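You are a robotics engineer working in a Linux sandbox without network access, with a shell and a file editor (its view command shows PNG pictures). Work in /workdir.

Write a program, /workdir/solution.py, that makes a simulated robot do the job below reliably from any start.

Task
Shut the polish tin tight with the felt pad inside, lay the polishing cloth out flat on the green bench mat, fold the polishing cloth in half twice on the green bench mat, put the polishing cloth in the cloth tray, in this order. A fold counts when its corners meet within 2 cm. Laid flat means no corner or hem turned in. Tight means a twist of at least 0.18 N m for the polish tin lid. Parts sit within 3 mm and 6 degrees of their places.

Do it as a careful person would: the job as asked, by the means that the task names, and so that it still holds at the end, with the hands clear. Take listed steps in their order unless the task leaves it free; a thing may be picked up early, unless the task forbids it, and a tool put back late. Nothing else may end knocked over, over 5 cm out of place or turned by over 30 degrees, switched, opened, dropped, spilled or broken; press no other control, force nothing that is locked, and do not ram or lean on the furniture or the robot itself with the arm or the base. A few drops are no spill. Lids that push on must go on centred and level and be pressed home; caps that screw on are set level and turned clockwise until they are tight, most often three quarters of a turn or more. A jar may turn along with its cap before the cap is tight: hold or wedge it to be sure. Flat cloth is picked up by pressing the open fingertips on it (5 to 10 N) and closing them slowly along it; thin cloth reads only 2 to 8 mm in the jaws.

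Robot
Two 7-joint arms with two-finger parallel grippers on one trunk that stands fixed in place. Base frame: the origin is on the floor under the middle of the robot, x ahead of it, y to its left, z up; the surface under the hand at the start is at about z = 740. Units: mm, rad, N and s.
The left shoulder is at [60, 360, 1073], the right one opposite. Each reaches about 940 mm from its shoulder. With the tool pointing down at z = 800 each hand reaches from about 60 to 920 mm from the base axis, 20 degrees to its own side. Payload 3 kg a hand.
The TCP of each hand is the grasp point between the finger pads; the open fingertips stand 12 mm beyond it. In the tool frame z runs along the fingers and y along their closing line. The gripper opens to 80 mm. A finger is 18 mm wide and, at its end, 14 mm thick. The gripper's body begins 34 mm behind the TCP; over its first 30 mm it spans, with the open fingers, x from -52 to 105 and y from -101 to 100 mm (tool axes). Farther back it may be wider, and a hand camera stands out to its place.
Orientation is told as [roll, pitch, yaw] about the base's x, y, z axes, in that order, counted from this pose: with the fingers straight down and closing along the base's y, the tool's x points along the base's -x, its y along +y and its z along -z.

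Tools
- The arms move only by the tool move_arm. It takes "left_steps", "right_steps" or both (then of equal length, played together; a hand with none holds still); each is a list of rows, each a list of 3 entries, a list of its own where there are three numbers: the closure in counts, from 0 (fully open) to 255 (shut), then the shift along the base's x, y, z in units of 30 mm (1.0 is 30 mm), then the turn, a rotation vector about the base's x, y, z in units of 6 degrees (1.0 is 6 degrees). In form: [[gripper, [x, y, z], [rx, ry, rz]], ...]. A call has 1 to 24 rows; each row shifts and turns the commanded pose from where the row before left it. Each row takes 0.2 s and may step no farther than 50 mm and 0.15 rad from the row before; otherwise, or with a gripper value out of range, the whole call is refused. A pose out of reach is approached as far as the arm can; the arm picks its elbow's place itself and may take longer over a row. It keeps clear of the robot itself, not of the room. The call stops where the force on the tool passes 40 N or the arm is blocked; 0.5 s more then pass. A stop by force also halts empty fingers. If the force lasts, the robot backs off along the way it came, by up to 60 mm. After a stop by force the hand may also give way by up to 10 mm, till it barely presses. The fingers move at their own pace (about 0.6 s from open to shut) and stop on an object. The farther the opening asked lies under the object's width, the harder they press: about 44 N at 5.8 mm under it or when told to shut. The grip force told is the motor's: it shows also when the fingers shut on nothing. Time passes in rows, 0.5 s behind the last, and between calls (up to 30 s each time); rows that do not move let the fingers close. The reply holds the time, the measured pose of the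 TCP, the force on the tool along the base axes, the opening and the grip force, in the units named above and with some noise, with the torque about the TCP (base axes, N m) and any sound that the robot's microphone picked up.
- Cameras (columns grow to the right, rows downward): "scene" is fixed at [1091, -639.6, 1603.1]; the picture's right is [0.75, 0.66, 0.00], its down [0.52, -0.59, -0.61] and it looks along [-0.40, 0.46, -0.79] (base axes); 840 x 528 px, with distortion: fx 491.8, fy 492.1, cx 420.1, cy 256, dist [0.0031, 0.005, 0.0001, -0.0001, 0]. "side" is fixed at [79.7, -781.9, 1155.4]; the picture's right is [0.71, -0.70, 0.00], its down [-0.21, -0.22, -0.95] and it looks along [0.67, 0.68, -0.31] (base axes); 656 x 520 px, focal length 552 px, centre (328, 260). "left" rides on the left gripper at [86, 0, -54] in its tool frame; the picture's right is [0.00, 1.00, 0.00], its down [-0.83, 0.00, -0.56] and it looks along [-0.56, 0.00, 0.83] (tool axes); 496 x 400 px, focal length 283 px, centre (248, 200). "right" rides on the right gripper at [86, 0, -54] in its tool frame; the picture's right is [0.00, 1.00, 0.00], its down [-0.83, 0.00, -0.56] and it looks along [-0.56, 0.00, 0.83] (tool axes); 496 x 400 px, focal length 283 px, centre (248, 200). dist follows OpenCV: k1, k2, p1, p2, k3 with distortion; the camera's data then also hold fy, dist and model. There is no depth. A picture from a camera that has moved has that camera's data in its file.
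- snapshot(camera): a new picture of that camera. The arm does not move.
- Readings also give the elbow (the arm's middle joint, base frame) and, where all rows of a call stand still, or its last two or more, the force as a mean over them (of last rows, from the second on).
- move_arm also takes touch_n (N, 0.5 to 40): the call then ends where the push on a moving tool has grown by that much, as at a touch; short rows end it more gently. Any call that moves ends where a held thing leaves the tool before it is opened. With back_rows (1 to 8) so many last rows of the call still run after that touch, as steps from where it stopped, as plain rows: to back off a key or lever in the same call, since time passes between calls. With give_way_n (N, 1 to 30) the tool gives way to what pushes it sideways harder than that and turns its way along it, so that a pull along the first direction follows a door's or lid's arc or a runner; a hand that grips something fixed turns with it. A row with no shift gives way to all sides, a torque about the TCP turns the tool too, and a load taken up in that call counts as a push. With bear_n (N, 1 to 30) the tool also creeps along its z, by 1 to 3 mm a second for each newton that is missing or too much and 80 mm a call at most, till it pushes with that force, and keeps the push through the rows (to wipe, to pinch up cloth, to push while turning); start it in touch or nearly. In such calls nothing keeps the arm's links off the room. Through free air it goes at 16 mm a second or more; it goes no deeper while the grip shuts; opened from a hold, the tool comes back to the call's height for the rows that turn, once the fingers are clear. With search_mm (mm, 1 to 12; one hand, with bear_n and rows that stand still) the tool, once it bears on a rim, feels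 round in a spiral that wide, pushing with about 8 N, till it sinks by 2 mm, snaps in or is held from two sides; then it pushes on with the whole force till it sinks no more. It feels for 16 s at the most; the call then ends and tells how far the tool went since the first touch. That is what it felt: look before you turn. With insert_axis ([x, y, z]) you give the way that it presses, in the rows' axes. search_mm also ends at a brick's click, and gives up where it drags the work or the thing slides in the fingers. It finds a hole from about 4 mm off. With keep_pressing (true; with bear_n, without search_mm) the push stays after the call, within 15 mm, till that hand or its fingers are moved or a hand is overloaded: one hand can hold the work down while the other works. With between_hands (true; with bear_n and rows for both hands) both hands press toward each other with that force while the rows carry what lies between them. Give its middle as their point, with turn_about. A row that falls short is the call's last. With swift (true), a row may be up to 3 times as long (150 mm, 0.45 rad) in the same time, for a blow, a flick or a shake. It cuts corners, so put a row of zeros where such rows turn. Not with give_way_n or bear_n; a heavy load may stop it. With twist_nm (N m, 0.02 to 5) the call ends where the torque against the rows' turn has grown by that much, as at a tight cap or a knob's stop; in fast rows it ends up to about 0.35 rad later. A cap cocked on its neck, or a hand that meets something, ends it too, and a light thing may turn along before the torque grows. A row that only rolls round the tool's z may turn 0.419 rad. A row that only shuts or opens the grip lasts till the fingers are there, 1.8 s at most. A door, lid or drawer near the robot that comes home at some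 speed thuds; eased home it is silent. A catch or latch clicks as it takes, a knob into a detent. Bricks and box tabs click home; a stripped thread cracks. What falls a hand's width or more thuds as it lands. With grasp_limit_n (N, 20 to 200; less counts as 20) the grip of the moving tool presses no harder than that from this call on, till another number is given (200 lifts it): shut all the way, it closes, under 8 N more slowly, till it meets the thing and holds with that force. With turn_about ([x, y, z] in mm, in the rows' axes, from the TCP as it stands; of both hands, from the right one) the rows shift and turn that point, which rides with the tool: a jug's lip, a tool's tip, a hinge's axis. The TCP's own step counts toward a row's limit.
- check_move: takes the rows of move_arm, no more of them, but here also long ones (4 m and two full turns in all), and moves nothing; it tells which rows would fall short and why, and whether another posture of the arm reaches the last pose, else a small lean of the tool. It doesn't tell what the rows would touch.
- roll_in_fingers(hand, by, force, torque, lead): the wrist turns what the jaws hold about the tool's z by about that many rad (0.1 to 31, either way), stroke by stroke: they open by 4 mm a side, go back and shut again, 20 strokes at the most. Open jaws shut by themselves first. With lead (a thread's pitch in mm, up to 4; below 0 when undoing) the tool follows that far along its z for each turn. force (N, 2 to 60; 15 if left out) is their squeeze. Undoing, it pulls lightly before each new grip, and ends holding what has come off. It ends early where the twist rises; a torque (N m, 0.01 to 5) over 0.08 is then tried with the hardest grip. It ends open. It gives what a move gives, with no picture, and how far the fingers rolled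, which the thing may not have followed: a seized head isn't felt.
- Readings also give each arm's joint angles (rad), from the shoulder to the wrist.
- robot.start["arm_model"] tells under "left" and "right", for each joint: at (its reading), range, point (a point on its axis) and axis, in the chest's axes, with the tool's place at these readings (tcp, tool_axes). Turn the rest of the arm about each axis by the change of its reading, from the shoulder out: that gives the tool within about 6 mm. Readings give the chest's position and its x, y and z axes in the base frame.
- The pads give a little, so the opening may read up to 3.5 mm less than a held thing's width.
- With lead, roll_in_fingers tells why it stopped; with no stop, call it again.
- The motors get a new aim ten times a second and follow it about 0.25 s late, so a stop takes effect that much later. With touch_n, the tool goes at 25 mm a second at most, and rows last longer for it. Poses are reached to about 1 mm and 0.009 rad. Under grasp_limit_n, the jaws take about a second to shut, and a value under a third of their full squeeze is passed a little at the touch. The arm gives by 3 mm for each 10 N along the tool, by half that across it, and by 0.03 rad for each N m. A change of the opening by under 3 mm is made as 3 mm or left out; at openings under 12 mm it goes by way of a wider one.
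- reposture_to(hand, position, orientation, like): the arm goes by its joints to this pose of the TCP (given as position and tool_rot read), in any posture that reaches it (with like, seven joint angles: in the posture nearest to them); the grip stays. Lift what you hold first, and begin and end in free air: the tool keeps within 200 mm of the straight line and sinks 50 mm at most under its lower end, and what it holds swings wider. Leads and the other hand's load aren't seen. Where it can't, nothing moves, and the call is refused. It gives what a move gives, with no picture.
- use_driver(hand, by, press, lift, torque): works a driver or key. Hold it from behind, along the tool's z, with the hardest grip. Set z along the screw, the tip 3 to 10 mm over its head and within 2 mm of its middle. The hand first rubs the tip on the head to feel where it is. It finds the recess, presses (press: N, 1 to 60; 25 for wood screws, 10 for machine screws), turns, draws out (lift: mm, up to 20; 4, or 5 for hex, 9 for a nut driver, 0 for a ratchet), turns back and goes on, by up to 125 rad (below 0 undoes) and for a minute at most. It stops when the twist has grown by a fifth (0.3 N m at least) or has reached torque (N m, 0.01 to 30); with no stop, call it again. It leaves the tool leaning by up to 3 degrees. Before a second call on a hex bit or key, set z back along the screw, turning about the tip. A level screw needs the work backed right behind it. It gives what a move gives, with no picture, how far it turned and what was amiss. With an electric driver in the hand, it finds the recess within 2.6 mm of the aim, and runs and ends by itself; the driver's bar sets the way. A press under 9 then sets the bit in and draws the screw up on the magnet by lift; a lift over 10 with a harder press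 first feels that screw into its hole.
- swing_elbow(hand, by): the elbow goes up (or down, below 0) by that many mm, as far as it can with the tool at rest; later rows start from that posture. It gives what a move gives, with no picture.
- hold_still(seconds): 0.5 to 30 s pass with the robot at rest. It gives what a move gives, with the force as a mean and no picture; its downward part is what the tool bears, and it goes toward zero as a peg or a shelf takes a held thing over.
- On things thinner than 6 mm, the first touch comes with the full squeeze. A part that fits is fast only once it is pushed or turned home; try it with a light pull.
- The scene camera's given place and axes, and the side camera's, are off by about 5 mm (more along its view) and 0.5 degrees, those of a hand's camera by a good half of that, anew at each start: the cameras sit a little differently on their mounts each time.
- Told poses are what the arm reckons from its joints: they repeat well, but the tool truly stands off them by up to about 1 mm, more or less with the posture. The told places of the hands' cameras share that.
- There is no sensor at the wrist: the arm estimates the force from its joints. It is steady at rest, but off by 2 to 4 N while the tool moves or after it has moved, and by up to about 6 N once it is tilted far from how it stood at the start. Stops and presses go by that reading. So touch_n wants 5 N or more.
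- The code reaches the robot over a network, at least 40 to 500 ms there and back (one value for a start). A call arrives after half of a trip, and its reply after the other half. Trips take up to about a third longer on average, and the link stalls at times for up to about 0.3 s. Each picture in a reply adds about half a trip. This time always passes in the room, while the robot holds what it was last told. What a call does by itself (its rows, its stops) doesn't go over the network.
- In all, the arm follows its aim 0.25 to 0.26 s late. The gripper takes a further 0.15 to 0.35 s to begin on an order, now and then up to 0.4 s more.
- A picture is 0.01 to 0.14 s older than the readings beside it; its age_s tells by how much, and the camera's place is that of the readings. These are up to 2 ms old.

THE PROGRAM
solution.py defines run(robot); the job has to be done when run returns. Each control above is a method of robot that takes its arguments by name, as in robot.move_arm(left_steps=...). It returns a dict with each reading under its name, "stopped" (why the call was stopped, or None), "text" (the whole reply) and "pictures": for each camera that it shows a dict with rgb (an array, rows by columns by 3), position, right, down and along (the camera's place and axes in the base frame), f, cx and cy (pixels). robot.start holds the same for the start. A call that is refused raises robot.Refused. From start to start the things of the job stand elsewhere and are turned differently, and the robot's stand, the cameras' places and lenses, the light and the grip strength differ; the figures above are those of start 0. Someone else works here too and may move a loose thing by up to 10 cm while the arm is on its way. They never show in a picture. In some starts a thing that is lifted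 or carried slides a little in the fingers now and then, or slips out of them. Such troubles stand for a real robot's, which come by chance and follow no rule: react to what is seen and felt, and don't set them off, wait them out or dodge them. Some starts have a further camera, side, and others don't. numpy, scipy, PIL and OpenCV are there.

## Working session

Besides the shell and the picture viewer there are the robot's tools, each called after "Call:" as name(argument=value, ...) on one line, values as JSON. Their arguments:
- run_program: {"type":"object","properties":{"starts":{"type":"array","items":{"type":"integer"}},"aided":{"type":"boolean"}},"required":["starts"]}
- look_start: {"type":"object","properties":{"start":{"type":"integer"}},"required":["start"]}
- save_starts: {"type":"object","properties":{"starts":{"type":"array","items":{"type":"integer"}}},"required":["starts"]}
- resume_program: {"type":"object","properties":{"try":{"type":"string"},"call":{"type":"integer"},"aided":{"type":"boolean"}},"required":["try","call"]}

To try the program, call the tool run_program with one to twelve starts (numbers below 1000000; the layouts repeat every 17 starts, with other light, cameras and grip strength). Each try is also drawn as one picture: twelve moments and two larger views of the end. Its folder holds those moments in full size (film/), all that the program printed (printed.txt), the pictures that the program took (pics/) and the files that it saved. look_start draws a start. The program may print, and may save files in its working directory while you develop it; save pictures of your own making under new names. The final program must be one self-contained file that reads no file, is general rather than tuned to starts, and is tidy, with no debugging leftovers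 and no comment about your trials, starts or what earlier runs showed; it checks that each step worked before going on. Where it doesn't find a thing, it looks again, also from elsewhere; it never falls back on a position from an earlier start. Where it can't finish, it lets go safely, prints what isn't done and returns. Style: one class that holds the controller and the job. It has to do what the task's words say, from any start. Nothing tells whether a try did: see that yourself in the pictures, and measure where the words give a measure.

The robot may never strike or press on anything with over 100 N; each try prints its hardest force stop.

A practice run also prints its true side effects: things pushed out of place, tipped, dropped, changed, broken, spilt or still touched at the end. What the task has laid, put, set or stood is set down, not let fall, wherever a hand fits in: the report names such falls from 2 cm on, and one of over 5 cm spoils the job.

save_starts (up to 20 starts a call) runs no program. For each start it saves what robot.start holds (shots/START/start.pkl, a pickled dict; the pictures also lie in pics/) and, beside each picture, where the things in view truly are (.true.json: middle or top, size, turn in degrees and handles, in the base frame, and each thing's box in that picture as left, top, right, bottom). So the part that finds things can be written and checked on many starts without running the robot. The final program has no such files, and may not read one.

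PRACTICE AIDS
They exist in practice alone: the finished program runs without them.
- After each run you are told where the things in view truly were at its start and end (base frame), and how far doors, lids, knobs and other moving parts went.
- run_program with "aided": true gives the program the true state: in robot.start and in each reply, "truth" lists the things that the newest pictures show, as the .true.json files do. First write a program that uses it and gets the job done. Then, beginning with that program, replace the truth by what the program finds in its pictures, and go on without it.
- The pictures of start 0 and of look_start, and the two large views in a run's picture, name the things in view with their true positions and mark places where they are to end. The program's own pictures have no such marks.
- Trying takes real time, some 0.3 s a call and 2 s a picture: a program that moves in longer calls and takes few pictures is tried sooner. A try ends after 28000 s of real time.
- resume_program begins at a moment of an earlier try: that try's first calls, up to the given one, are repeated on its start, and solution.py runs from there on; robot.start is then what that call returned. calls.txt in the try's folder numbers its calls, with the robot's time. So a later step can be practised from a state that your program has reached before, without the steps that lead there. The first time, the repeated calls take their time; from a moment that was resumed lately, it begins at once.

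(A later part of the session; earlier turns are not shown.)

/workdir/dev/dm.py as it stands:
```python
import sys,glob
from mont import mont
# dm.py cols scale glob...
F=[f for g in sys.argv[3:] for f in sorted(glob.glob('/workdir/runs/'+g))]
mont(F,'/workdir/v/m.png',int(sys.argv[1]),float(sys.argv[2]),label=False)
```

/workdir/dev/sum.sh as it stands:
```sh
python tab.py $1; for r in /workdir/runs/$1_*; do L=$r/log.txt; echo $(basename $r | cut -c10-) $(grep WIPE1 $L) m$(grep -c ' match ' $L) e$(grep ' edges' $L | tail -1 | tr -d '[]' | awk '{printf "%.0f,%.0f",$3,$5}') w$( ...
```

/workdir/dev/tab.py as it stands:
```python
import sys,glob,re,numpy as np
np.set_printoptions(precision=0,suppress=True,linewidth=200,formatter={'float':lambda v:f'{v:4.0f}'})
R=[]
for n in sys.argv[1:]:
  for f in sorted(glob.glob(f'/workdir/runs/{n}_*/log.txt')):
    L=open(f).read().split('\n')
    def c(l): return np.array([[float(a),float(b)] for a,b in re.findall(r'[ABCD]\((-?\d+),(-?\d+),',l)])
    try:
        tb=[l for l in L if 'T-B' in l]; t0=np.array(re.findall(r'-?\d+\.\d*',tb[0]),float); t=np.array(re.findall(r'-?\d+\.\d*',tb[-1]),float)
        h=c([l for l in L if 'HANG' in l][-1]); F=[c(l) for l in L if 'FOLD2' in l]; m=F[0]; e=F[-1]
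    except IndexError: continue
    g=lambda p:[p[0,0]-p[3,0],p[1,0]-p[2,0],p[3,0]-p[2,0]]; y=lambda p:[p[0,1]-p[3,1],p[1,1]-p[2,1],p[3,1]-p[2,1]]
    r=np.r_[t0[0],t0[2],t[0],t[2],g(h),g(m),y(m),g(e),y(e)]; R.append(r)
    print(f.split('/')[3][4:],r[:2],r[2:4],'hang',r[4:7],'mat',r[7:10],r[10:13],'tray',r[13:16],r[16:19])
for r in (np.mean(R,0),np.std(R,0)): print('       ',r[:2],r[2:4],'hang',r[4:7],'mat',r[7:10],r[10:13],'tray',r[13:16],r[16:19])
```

Call:
run_program(starts=[154,155,156,157,158,159,160,161,162,163,164,165], aided=true)

```text
start 154: the program crashed; ended at 102 s after 49 calls; force stops 0; side effects: none; picture: runs/171_start154/film.png
truly, at the start (base frame, mm): polish tin middle [687.0, 235.0, 760.0], turned -112.0 degrees; felt pad middle [807.0, 321.0, 746.0], turned -122.0 degrees; polish tin lid middle [805.0, 237.0, 746.0], turned -76.0 degrees; polishing cloth middle [765.0, -29.0, 759.0], its own corners [[660.0, 30.0, 745.0], [696.0, -147.0, 745.0], [853.0, -96.0, 745.0], [822.0, 88.0, 745.0]], 33% lying open; green bench mat top [765.0, -50.0, 744.0], turned -90.0 degrees; cloth tray top [765.0, -415.0, 744.0], turned -90.0 degrees; cloth tray middle [765.0, -415.0, 755.0], turned -90.0 degrees
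truly, at the end (base frame, mm): polish tin middle [687.0, 235.0, 760.0], turned -112.0 degrees; felt pad middle [807.0, 321.0, 746.0], turned -122.0 degrees; polish tin lid middle [805.0, 237.0, 746.0], turned -76.0 degrees; polishing cloth middle [744.0, -34.0, 745.0], its own corners [[570.0, 141.0, 745.0], [574.0, -200.0, 745.0], [910.0, -202.0, 745.0], [910.0, 131.0, 745.0]], 100% lying open; green bench mat top [765.0, -50.0, 744.0], turned -90.0 degrees; cloth tray top [765.0, -415.0, 744.0], turned -90.0 degrees; cloth tray middle [765.0, -415.0, 755.0], turned -90.0 degrees
Traceback (most recent call last):
  File "solution.py", line 1096, in run
    j=D(Spy(robot)); h=int(j.position('right')[0]*10+j.position('left')[1]*10)%2; TRAY_STEP=(8.,22.)[h]; print('WIPE1',TRAY_STEP); j.run()
                                                                                                                                   ~~~~~^^
  File "solution.py", line 972, in run
    self.fold_and_put_away()
    ~~~~~~~~~~~~~~~~~~~~~~^^
  File "solution.py", line 949, in fold_and_put_away
    doubled = self.fold_across(corners) and self.match_corners()
              ~~~~~~~~~~~~~~~~^^^^^^^^^
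  File "solution.py", line 740, in fold_across
    spots[hand] = self.edge_on(outline, middle, inward) + 16.0 * inward + [OFF[hand], 0.0]
                                                                           ^^^
NameError: name 'OFF' is not defined

start 155: the program crashed; ended at 159 s after 84 calls; force stops 1, the hardest at 40 N; side effects: none; picture: runs/171_start155/film.png
truly, at the start (base frame, mm): polish tin middle [633.0, 241.0, 760.0], turned -107.0 degrees; felt pad middle [719.0, 248.0, 746.0], turned -114.0 degrees; polish tin lid middle [827.0, 230.0, 746.0], turned -102.0 degrees; polishing cloth middle [765.0, -29.0, 759.0], its own corners [[660.0, 30.0, 745.0], [696.0, -147.0, 745.0], [853.0, -96.0, 745.0], [822.0, 88.0, 745.0]], 33% lying open; green bench mat top [765.0, -50.0, 744.0], turned -90.0 degrees; cloth tray top [765.0, -415.0, 744.0], turned -90.0 degrees; cloth tray middle [765.0, -415.0, 755.0], turned -90.0 degrees
truly, at the end (base frame, mm): polish tin middle [633.0, 241.0, 760.0], turned -107.0 degrees; felt pad middle [719.0, 248.0, 746.0], turned -114.0 degrees; polish tin lid middle [827.0, 230.0, 746.0], turned -102.0 degrees; polishing cloth middle [742.0, -34.0, 745.0], its own corners [[571.0, 140.0, 745.0], [572.0, -201.0, 745.0], [907.0, -201.0, 745.0], [909.0, 131.0, 745.0]], 100% lying open; green bench mat top [765.0, -50.0, 744.0], turned -90.0 degrees; cloth tray top [765.0, -415.0, 744.0], turned -90.0 degrees; cloth tray middle [765.0, -415.0, 755.0], turned -90.0 degrees
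Traceback (most recent call last):
  File "solution.py", line 1096, in run
    j=D(Spy(robot)); h=int(j.position('right')[0]*10+j.position('left')[1]*10)%2; TRAY_STEP=(8.,22.)[h]; print('WIPE1',TRAY_STEP); j.run()
                                                                                                                                   ~~~~~^^
  File "solution.py", line 972, in run
    self.fold_and_put_away()
    ~~~~~~~~~~~~~~~~~~~~~~^^
  File "solution.py", line 949, in fold_and_put_away
    doubled = self.fold_across(corners) and self.match_corners()
              ~~~~~~~~~~~~~~~~^^^^^^^^^
  File "solution.py", line 740, in fold_across
    spots[hand] = self.edge_on(outline, middle, inward) + 16.0 * inward + [OFF[hand], 0.0]
                                                                           ^^^
NameError: name 'OFF' is not defined

start 156: the program crashed; ended at 120 s after 59 calls; force stops 0; side effects: none; picture: runs/171_start156/film.png
truly, at the start (base frame, mm): polish tin middle [674.0, 214.0, 760.0], turned -89.0 degrees; felt pad middle [747.0, 285.0, 746.0], turned -83.0 degrees; polish tin lid middle [827.0, 219.0, 746.0], turned -91.0 degrees; polishing cloth middle [765.0, -29.0, 759.0], its own corners [[660.0, 30.0, 745.0], [696.0, -147.0, 745.0], [853.0, -96.0, 745.0], [822.0, 88.0, 745.0]], 33% lying open; green bench mat top [765.0, -50.0, 744.0], turned -90.0 degrees; cloth tray top [765.0, -415.0, 744.0], turned -90.0 degrees
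truly, at the end (base frame, mm): polish tin middle [674.0, 214.0, 760.0], turned -89.0 degrees; felt pad middle [747.0, 285.0, 746.0], turned -83.0 degrees; polish tin lid middle [827.0, 219.0, 746.0], turned -91.0 degrees; polishing cloth middle [741.0, -35.0, 746.0], its own corners [[566.0, 141.0, 745.0], [573.0, -197.0, 745.0], [908.0, -204.0, 745.0], [906.0, 129.0, 745.0]], 98% lying open; green bench mat top [765.0, -50.0, 744.0], turned -90.0 degrees; cloth tray top [765.0, -415.0, 744.0], turned -90.0 degrees; cloth tray middle [765.0, -415.0, 755.0], turned -90.0 degrees
Traceback (most recent call last):
  File "solution.py", line 1096, in run
    j=D(Spy(robot)); h=int(j.position('right')[0]*10+j.position('left')[1]*10)%2; TRAY_STEP=(8.,22.)[h]; print('WIPE1',TRAY_STEP); j.run()
                                                                                                                                   ~~~~~^^
  File "solution.py", line 972, in run
    self.fold_and_put_away()
    ~~~~~~~~~~~~~~~~~~~~~~^^
  File "solution.py", line 949, in fold_and_put_away
    doubled = self.fold_across(corners) and self.match_corners()
              ~~~~~~~~~~~~~~~~^^^^^^^^^
  File "solution.py", line 740, in fold_across
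    spots[hand] = self.edge_on(outline, middle, inward) + 16.0 * inward + [OFF[hand], 0.0]
                                                                           ^^^
NameError: name 'OFF' is not defined

start 157: the program crashed; ended at 120 s after 59 calls; force stops 0; side effects: none; picture: runs/171_start157/film.png
truly, at the start (base frame, mm): polish tin middle [658.0, 248.0, 760.0], turned -102.0 degrees; felt pad middle [732.0, 352.0, 746.0], turned -63.0 degrees; polish tin lid middle [756.0, 230.0, 746.0], turned -118.0 degrees; polishing cloth middle [765.0, -29.0, 759.0], its own corners [[660.0, 30.0, 745.0], [696.0, -147.0, 745.0], [853.0, -96.0, 745.0], [822.0, 88.0, 745.0]], 33% lying open; green bench mat top [765.0, -50.0, 744.0], turned -90.0 degrees; cloth tray top [765.0, -415.0, 744.0], turned -90.0 degrees
truly, at the end (base frame, mm): polish tin middle [658.0, 248.0, 760.0], turned -102.0 degrees; felt pad middle [732.0, 352.0, 746.0], turned -63.0 degrees; polish tin lid middle [756.0, 230.0, 746.0], turned -118.0 degrees; polishing cloth middle [742.0, -36.0, 745.0], its own corners [[567.0, 138.0, 745.0], [572.0, -205.0, 745.0], [909.0, -203.0, 745.0], [907.0, 132.0, 745.0]], 100% lying open; green bench mat top [765.0, -50.0, 744.0], turned -90.0 degrees; cloth tray top [765.0, -415.0, 744.0], turned -90.0 degrees; cloth tray middle [765.0, -415.0, 755.0], turned -90.0 degrees
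Traceback (most recent call last):
  File "solution.py", line 1096, in run
    j=D(Spy(robot)); h=int(j.position('right')[0]*10+j.position('left')[1]*10)%2; TRAY_STEP=(8.,22.)[h]; print('WIPE1',TRAY_STEP); j.run()
                                                                                                                                   ~~~~~^^
  File "solution.py", line 972, in run
    self.fold_and_put_away()
    ~~~~~~~~~~~~~~~~~~~~~~^^
  File "solution.py", line 949, in fold_and_put_away
    doubled = self.fold_across(corners) and self.match_corners()
              ~~~~~~~~~~~~~~~~^^^^^^^^^
  File "solution.py", line 740, in fold_across
    spots[hand] = self.edge_on(outline, middle, inward) + 16.0 * inward + [OFF[hand], 0.0]
                                                                           ^^^
NameError: name 'OFF' is not defined

start 158: the program crashed; ended at 97 s after 49 calls; force stops 0; side effects: none; picture: runs/171_start158/film.png
truly, at the start (base frame, mm): polish tin middle [634.0, 258.0, 760.0], turned -80.0 degrees; felt pad middle [857.0, 350.0, 746.0], turned -60.0 degrees; polish tin lid middle [848.0, 232.0, 746.0], turned -92.0 degrees; polishing cloth middle [765.0, -29.0, 759.0], its own corners [[660.0, 30.0, 745.0], [696.0, -147.0, 745.0], [853.0, -96.0, 745.0], [822.0, 88.0, 745.0]], 33% lying open; green bench mat top [765.0, -50.0, 744.0], turned -90.0 degrees; cloth tray top [765.0, -415.0, 744.0], turned -90.0 degrees; cloth tray middle [765.0, -415.0, 755.0], turned -90.0 degrees
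truly, at the end (base frame, mm): polish tin middle [634.0, 258.0, 760.0], turned -80.0 degrees; felt pad middle [857.0, 350.0, 746.0], turned -60.0 degrees; polish tin lid middle [848.0, 232.0, 746.0], turned -92.0 degrees; polishing cloth middle [742.0, -33.0, 745.0], its own corners [[568.0, 143.0, 745.0], [571.0, -200.0, 745.0], [909.0, -201.0, 745.0], [909.0, 133.0, 745.0]], 100% lying open; green bench mat top [765.0, -50.0, 744.0], turned -90.0 degrees; cloth tray top [765.0, -415.0, 744.0], turned -90.0 degrees; cloth tray middle [765.0, -415.0, 755.0], turned -90.0 degrees
Traceback (most recent call last):
  File "solution.py", line 1096, in run
    j=D(Spy(robot)); h=int(j.position('right')[0]*10+j.position('left')[1]*10)%2; TRAY_STEP=(8.,22.)[h]; print('WIPE1',TRAY_STEP); j.run()
                                                                                                                                   ~~~~~^^
  File "solution.py", line 972, in run
    self.fold_and_put_away()
    ~~~~~~~~~~~~~~~~~~~~~~^^
  File "solution.py", line 949, in fold_and_put_away
    doubled = self.fold_across(corners) and self.match_corners()
              ~~~~~~~~~~~~~~~~^^^^^^^^^
  File "solution.py", line 740, in fold_across
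    spots[hand] = self.edge_on(outline, middle, inward) + 16.0 * inward + [OFF[hand], 0.0]
                                                                           ^^^
NameError: name 'OFF' is not defined

start 159: the program crashed; ended at 146 s after 74 calls; force stops 0; side effects: none; picture: runs/171_start159/film.png
truly, at the start (base frame, mm): polish tin middle [665.0, 236.0, 760.0], turned -109.0 degrees; felt pad middle [769.0, 316.0, 746.0], turned -82.0 degrees; polish tin lid middle [804.0, 225.0, 746.0], turned -89.0 degrees; polishing cloth middle [765.0, -29.0, 759.0], its own corners [[660.0, 30.0, 745.0], [696.0, -147.0, 745.0], [853.0, -96.0, 745.0], [822.0, 88.0, 745.0]], 33% lying open; green bench mat top [765.0, -50.0, 744.0], turned -90.0 degrees; cloth tray top [765.0, -415.0, 744.0], turned -90.0 degrees
truly, at the end (base frame, mm): polish tin middle [665.0, 236.0, 760.0], turned -109.0 degrees; felt pad middle [769.0, 316.0, 746.0], turned -82.0 degrees; polish tin lid middle [804.0, 225.0, 746.0], turned -89.0 degrees; polishing cloth middle [742.0, -35.0, 745.0], its own corners [[571.0, 138.0, 745.0], [574.0, -202.0, 745.0], [912.0, -201.0, 745.0], [906.0, 133.0, 745.0]], 100% lying open; green bench mat top [765.0, -50.0, 744.0], turned -90.0 degrees; cloth tray top [765.0, -415.0, 744.0], turned -90.0 degrees; cloth tray middle [765.0, -415.0, 755.0], turned -90.0 degrees
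Traceback (most recent call last):
  File "solution.py", line 1096, in run
    j=D(Spy(robot)); h=int(j.position('right')[0]*10+j.position('left')[1]*10)%2; TRAY_STEP=(8.,22.)[h]; print('WIPE1',TRAY_STEP); j.run()
                                                                                                                                   ~~~~~^^
  File "solution.py", line 972, in run
    self.fold_and_put_away()
    ~~~~~~~~~~~~~~~~~~~~~~^^
  File "solution.py", line 949, in fold_and_put_away
    doubled = self.fold_across(corners) and self.match_corners()
              ~~~~~~~~~~~~~~~~^^^^^^^^^
  File "solution.py", line 740, in fold_across
    spots[hand] = self.edge_on(outline, middle, inward) + 16.0 * inward + [OFF[hand], 0.0]
                                                                           ^^^
NameError: name 'OFF' is not defined

start 160: the program crashed; ended at 184 s after 94 calls; force stops 0; side effects: none; picture: runs/171_start160/film.png
truly, at the start (base frame, mm): polish tin middle [677.0, 254.0, 760.0], turned -60.0 degrees; felt pad middle [742.0, 377.0, 746.0], turned -62.0 degrees; polish tin lid middle [825.0, 229.0, 746.0], turned -93.0 degrees; polishing cloth middle [765.0, -29.0, 759.0], its own corners [[660.0, 30.0, 745.0], [696.0, -147.0, 745.0], [853.0, -96.0, 745.0], [822.0, 88.0, 745.0]], 33% lying open; green bench mat top [765.0, -50.0, 744.0], turned -90.0 degrees; cloth tray top [765.0, -415.0, 744.0], turned -90.0 degrees
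truly, at the end (base frame, mm): polish tin middle [677.0, 254.0, 760.0], turned -60.0 degrees; felt pad middle [742.0, 377.0, 746.0], turned -62.0 degrees; polish tin lid middle [825.0, 229.0, 746.0], turned -93.0 degrees; polishing cloth middle [742.0, -36.0, 745.0], its own corners [[568.0, 141.0, 745.0], [573.0, -201.0, 745.0], [910.0, -206.0, 745.0], [905.0, 134.0, 745.0]], 100% lying open; green bench mat top [765.0, -50.0, 744.0], turned -90.0 degrees; cloth tray top [765.0, -415.0, 744.0], turned -90.0 degrees; cloth tray middle [765.0, -415.0, 755.0], turned -90.0 degrees
Traceback (most recent call last):
  File "solution.py", line 1096, in run
    j=D(Spy(robot)); h=int(j.position('right')[0]*10+j.position('left')[1]*10)%2; TRAY_STEP=(8.,22.)[h]; print('WIPE1',TRAY_STEP); j.run()
                                                                                                                                   ~~~~~^^
  File "solution.py", line 972, in run
    self.fold_and_put_away()
    ~~~~~~~~~~~~~~~~~~~~~~^^
  File "solution.py", line 949, in fold_and_put_away
    doubled = self.fold_across(corners) and self.match_corners()
              ~~~~~~~~~~~~~~~~^^^^^^^^^
  File "solution.py", line 740, in fold_across
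    spots[hand] = self.edge_on(outline, middle, inward) + 16.0 * inward + [OFF[hand], 0.0]
                                                                           ^^^
NameError: name 'OFF' is not defined

start 161: the program crashed; ended at 120 s after 54 calls; force stops 0; side effects: none; picture: runs/171_start161/film.png
truly, at the start (base frame, mm): polish tin middle [643.0, 227.0, 760.0], turned -96.0 degrees; felt pad middle [763.0, 354.0, 746.0], turned -60.0 degrees; polish tin lid middle [762.0, 237.0, 746.0], turned -73.0 degrees; polishing cloth middle [765.0, -29.0, 759.0], its own corners [[660.0, 30.0, 745.0], [696.0, -147.0, 745.0], [853.0, -97.0, 745.0], [822.0, 87.0, 745.0]], 33% lying open; green bench mat top [765.0, -50.0, 744.0], turned -90.0 degrees; cloth tray top [765.0, -415.0, 744.0], turned -90.0 degrees; cloth tray middle [765.0, -415.0, 755.0], turned -90.0 degrees
truly, at the end (base frame, mm): polish tin middle [643.0, 227.0, 760.0], turned -96.0 degrees; felt pad middle [763.0, 354.0, 746.0], turned -60.0 degrees; polish tin lid middle [762.0, 237.0, 746.0], turned -73.0 degrees; polishing cloth middle [741.0, -35.0, 745.0], its own corners [[568.0, 140.0, 745.0], [569.0, -201.0, 745.0], [907.0, -203.0, 745.0], [907.0, 132.0, 745.0]], 100% lying open; green bench mat top [765.0, -50.0, 744.0], turned -90.0 degrees; cloth tray top [765.0, -415.0, 744.0], turned -90.0 degrees; cloth tray middle [765.0, -415.0, 755.0], turned -90.0 degrees
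Traceback (most recent call last):
  File "solution.py", line 1096, in run
    j=D(Spy(robot)); h=int(j.position('right')[0]*10+j.position('left')[1]*10)%2; TRAY_STEP=(8.,22.)[h]; print('WIPE1',TRAY_STEP); j.run()
                                                                                                                                   ~~~~~^^
  File "solution.py", line 972, in run
    self.fold_and_put_away()
    ~~~~~~~~~~~~~~~~~~~~~~^^
  File "solution.py", line 949, in fold_and_put_away
    doubled = self.fold_across(corners) and self.match_corners()
              ~~~~~~~~~~~~~~~~^^^^^^^^^
  File "solution.py", line 740, in fold_across
    spots[hand] = self.edge_on(outline, middle, inward) + 16.0 * inward + [OFF[hand], 0.0]
                                                                           ^^^
NameError: name 'OFF' is not defined

start 162: the program crashed; ended at 135 s after 64 calls; force stops 0; side effects: none; picture: runs/171_start162/film.png
truly, at the start (base frame, mm): polish tin middle [662.0, 237.0, 760.0], turned -115.0 degrees; felt pad middle [740.0, 241.0, 746.0], turned -95.0 degrees; polish tin lid middle [840.0, 257.0, 746.0], turned -87.0 degrees; polishing cloth middle [765.0, -29.0, 759.0], its own corners [[660.0, 30.0, 745.0], [696.0, -147.0, 745.0], [853.0, -96.0, 745.0], [822.0, 88.0, 745.0]], 33% lying open; green bench mat top [765.0, -50.0, 744.0], turned -90.0 degrees; cloth tray top [765.0, -415.0, 744.0], turned -90.0 degrees; cloth tray middle [765.0, -415.0, 755.0], turned -90.0 degrees
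truly, at the end (base frame, mm): polish tin middle [662.0, 237.0, 760.0], turned -115.0 degrees; felt pad middle [740.0, 241.0, 746.0], turned -95.0 degrees; polish tin lid middle [840.0, 257.0, 746.0], turned -87.0 degrees; polishing cloth middle [744.0, -35.0, 745.0], its own corners [[574.0, 141.0, 745.0], [573.0, -201.0, 745.0], [911.0, -204.0, 745.0], [906.0, 132.0, 745.0]], 100% lying open; green bench mat top [765.0, -50.0, 744.0], turned -90.0 degrees; cloth tray top [765.0, -415.0, 744.0], turned -90.0 degrees; cloth tray middle [765.0, -415.0, 755.0], turned -90.0 degrees
Traceback (most recent call last):
  File "solution.py", line 1096, in run
    j=D(Spy(robot)); h=int(j.position('right')[0]*10+j.position('left')[1]*10)%2; TRAY_STEP=(8.,22.)[h]; print('WIPE1',TRAY_STEP); j.run()
                                                                                                                                   ~~~~~^^
  File "solution.py", line 972, in run
    self.fold_and_put_away()
    ~~~~~~~~~~~~~~~~~~~~~~^^
  File "solution.py", line 949, in fold_and_put_away
    doubled = self.fold_across(corners) and self.match_corners()
              ~~~~~~~~~~~~~~~~^^^^^^^^^
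  File "solution.py", line 740, in fold_across
    spots[hand] = self.edge_on(outline, middle, inward) + 16.0 * inward + [OFF[hand], 0.0]
                                                                           ^^^
NameError: name 'OFF' is not defined

start 163: the program crashed; ended at 103 s after 54 calls; force stops 0; side effects: none; picture: runs/171_start163/film.png
truly, at the start (base frame, mm): polish tin middle [641.0, 261.0, 760.0], turned -126.0 degrees; felt pad middle [688.0, 371.0, 746.0], turned -117.0 degrees; polish tin lid middle [797.0, 219.0, 746.0], turned -83.0 degrees; polishing cloth middle [765.0, -29.0, 759.0], its own corners [[660.0, 30.0, 745.0], [696.0, -147.0, 745.0], [853.0, -96.0, 745.0], [822.0, 88.0, 745.0]], 33% lying open; green bench mat top [765.0, -50.0, 744.0], turned -90.0 degrees; cloth tray top [765.0, -415.0, 744.0], turned -90.0 degrees
truly, at the end (base frame, mm): polish tin middle [641.0, 261.0, 760.0], turned -126.0 degrees; felt pad middle [688.0, 371.0, 746.0], turned -117.0 degrees; polish tin lid middle [797.0, 219.0, 746.0], turned -83.0 degrees; polishing cloth middle [744.0, -37.0, 745.0], its own corners [[570.0, 139.0, 745.0], [572.0, -201.0, 745.0], [909.0, -204.0, 745.0], [908.0, 133.0, 745.0]], 100% lying open; green bench mat top [765.0, -50.0, 744.0], turned -90.0 degrees; cloth tray top [765.0, -415.0, 744.0], turned -90.0 degrees; cloth tray middle [765.0, -415.0, 755.0], turned -90.0 degrees
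Traceback (most recent call last):
  File "solution.py", line 1096, in run
    j=D(Spy(robot)); h=int(j.position('right')[0]*10+j.position('left')[1]*10)%2; TRAY_STEP=(8.,22.)[h]; print('WIPE1',TRAY_STEP); j.run()
                                                                                                                                   ~~~~~^^
  File "solution.py", line 972, in run
    self.fold_and_put_away()
    ~~~~~~~~~~~~~~~~~~~~~~^^
  File "solution.py", line 949, in fold_and_put_away
    doubled = self.fold_across(corners) and self.match_corners()
              ~~~~~~~~~~~~~~~~^^^^^^^^^
  File "solution.py", line 740, in fold_across
    spots[hand] = self.edge_on(outline, middle, inward) + 16.0 * inward + [OFF[hand], 0.0]
                                                                           ^^^
NameError: name 'OFF' is not defined

start 164: the program crashed; ended at 122 s after 59 calls; force stops 0; side effects: none; picture: runs/171_start164/film.png
truly, at the start (base frame, mm): polish tin middle [745.0, 230.0, 760.0], turned -119.0 degrees; felt pad middle [833.0, 360.0, 746.0], turned -63.0 degrees; polish tin lid middle [849.0, 232.0, 746.0], turned -77.0 degrees; polishing cloth middle [765.0, -29.0, 759.0], its own corners [[660.0, 30.0, 745.0], [696.0, -147.0, 745.0], [853.0, -97.0, 745.0], [822.0, 87.0, 745.0]], 33% lying open; green bench mat top [765.0, -50.0, 744.0], turned -90.0 degrees; cloth tray top [765.0, -415.0, 744.0], turned -90.0 degrees
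truly, at the end (base frame, mm): polish tin middle [745.0, 230.0, 760.0], turned -119.0 degrees; felt pad middle [833.0, 360.0, 746.0], turned -63.0 degrees; polish tin lid middle [849.0, 232.0, 746.0], turned -77.0 degrees; polishing cloth middle [743.0, -34.0, 745.0], its own corners [[568.0, 142.0, 745.0], [576.0, -199.0, 745.0], [911.0, -201.0, 745.0], [906.0, 129.0, 745.0]], 100% lying open; green bench mat top [765.0, -50.0, 744.0], turned -90.0 degrees; cloth tray top [765.0, -415.0, 744.0], turned -90.0 degrees; cloth tray middle [765.0, -415.0, 755.0], turned -90.0 degrees
Traceback (most recent call last):
  File "solution.py", line 1096, in run
    j=D(Spy(robot)); h=int(j.position('right')[0]*10+j.position('left')[1]*10)%2; TRAY_STEP=(8.,22.)[h]; print('WIPE1',TRAY_STEP); j.run()
                                                                                                                                   ~~~~~^^
  File "solution.py", line 972, in run
    self.fold_and_put_away()
    ~~~~~~~~~~~~~~~~~~~~~~^^
  File "solution.py", line 949, in fold_and_put_away
    doubled = self.fold_across(corners) and self.match_corners()
              ~~~~~~~~~~~~~~~~^^^^^^^^^
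  File "solution.py", line 740, in fold_across
    spots[hand] = self.edge_on(outline, middle, inward) + 16.0 * inward + [OFF[hand], 0.0]
                                                                           ^^^
NameError: name 'OFF' is not defined

start 165: the program crashed; ended at 161 s after 74 calls; force stops 0; side effects: none; picture: runs/171_start165/film.png
truly, at the start (base frame, mm): polish tin middle [654.0, 242.0, 760.0], turned -108.0 degrees; felt pad middle [735.0, 303.0, 746.0], turned -108.0 degrees; polish tin lid middle [850.0, 252.0, 746.0], turned -105.0 degrees; polishing cloth middle [765.0, -29.0, 759.0], its own corners [[660.0, 30.0, 745.0], [696.0, -147.0, 745.0], [853.0, -96.0, 745.0], [822.0, 88.0, 745.0]], 33% lying open; green bench mat top [765.0, -50.0, 744.0], turned -90.0 degrees; cloth tray top [765.0, -415.0, 744.0], turned -90.0 degrees; cloth tray middle [765.0, -415.0, 755.0], turned -90.0 degrees
truly, at the end (base frame, mm): polish tin middle [605.0, 298.0, 760.0], turned -108.0 degrees; felt pad middle [735.0, 303.0, 746.0], turned -108.0 degrees; polish tin lid middle [850.0, 252.0, 746.0], turned -105.0 degrees; polishing cloth middle [742.0, -33.0, 745.0], its own corners [[566.0, 140.0, 745.0], [575.0, -199.0, 745.0], [911.0, -199.0, 745.0], [906.0, 135.0, 745.0]], 100% lying open; green bench mat top [765.0, -50.0, 744.0], turned -90.0 degrees; cloth tray top [765.0, -415.0, 744.0], turned -90.0 degrees; cloth tray middle [765.0, -415.0, 755.0], turned -90.0 degrees
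Traceback (most recent call last):
  File "solution.py", line 1096, in run
    j=D(Spy(robot)); h=int(j.position('right')[0]*10+j.position('left')[1]*10)%2; TRAY_STEP=(8.,22.)[h]; print('WIPE1',TRAY_STEP); j.run()
                                                                                                                                   ~~~~~^^
  File "solution.py", line 972, in run
    self.fold_and_put_away()
    ~~~~~~~~~~~~~~~~~~~~~~^^
  File "solution.py", line 949, in fold_and_put_away
    doubled = self.fold_across(corners) and self.match_corners()
              ~~~~~~~~~~~~~~~~^^^^^^^^^
  File "solution.py", line 740, in fold_across
    spots[hand] = self.edge_on(outline, middle, inward) + 16.0 * inward + [OFF[hand], 0.0]
                                                                           ^^^
NameError: name 'OFF' is not defined
```

```bash
cd /workdir/dev; bash sum.sh 171; for r in ../runs/171_*; do echo $(basename $r) $(grep WIPE1 $r/log.txt); grep stage $r/log.txt; done
```

```text
154 WIPE1 22.0 m0 e w max 0st 0slip
155 WIPE1 8.0 m0 e w max 1st 0slip
156 WIPE1 8.0 m0 e w max 0st 0slip
157 WIPE1 22.0 m0 e w max 0st 0slip
158 WIPE1 22.0 m0 e w max 0st 0slip
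159 WIPE1 8.0 m0 e w max 0st 0slip
160 WIPE1 8.0 m0 e w max 0st 0slip
161 WIPE1 22.0 m0 e w max 0st 0slip
162 WIPE1 8.0 m0 e w max 0st 0slip
163 WIPE1 8.0 m0 e w max 0st 0slip
164 WIPE1 22.0 m0 e w max 0st 0slip
165 WIPE1 22.0 m0 e w max 0st 0slip
/workdir/runs/171_start154/printed.txt
/workdir/runs/171_start155/printed.txt
/workdir/runs/171_start156/printed.txt
/workdir/runs/171_start157/printed.txt
/workdir/runs/171_start158/printed.txt
/workdir/runs/171_start159/printed.txt
/workdir/runs/171_start160/printed.txt
/workdir/runs/171_start161/printed.txt
/workdir/runs/171_start162/printed.txt
/workdir/runs/171_start163/printed.txt
/workdir/runs/171_start164/printed.txt
/workdir/runs/171_start165/printed.txt
171_start154 WIPE1 22.0
171_start155 WIPE1 8.0
171_start156 WIPE1 8.0
171_start157 WIPE1 22.0
171_start158 WIPE1 22.0
171_start159 WIPE1 8.0
171_start160 WIPE1 8.0
171_start161 WIPE1 22.0
171_start162 WIPE1 8.0
171_start163 WIPE1 8.0
171_start164 WIPE1 22.0
171_start165 WIPE1 22.0
numpy/_core/fromnumeric.py:3860: RuntimeWarning: Mean of empty slice.
  return _methods._mean(a, axis=axis, dtype=dtype,
numpy/_core/_methods.py:144: RuntimeWarning: invalid value encountered in scalar divide
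  ret = ret.dtype.type(ret / rcount)
numpy/_core/_methods.py:222: RuntimeWarning: Degrees of freedom <= 0 for slice
  ret = _var(a, axis=axis, dtype=dtype, out=out, ddof=ddof,
numpy/_core/_methods.py:180: RuntimeWarning: invalid value encountered in divide
  arrmean = um.true_divide(arrmean, div, out=arrmean,
numpy/_core/_methods.py:214: RuntimeWarning: invalid value encountered in scalar divide
  ret = ret.dtype.type(ret / rcount)
Traceback (most recent call last):
  File "/workdir/dev/tab.py", line 15, in <module>
    for r in (np.mean(R,0),np.std(R,0)): print('       ',r[:2],r[2:4],'hang',r[4:7],'mat',r[7:10],r[10:13],'tray',r[13:16],r[16:19])
                                                         ~^^^^
IndexError: invalid index to scalar variable.
Traceback (most recent call last):
  File "/workdir/dev/dm.py", line 5, in <module>
    mont(F,'/workdir/v/m.png',int(sys.argv[1]),float(sys.argv[2]),label=False)
    ~~~~^^^^^^^^^^^^^^^^^^^^^^^^^^^^^^^^^^^^^^^^^^^^^^^^^^^^^^^^^^^^^^^^^^^^^^
  File "/workdir/dev/mont.py", line 9, in mont
    H=max(i.shape[0] for i in ims); W=max(i.shape[1] for i in ims)
ValueError: max() iterable argument is empty
```

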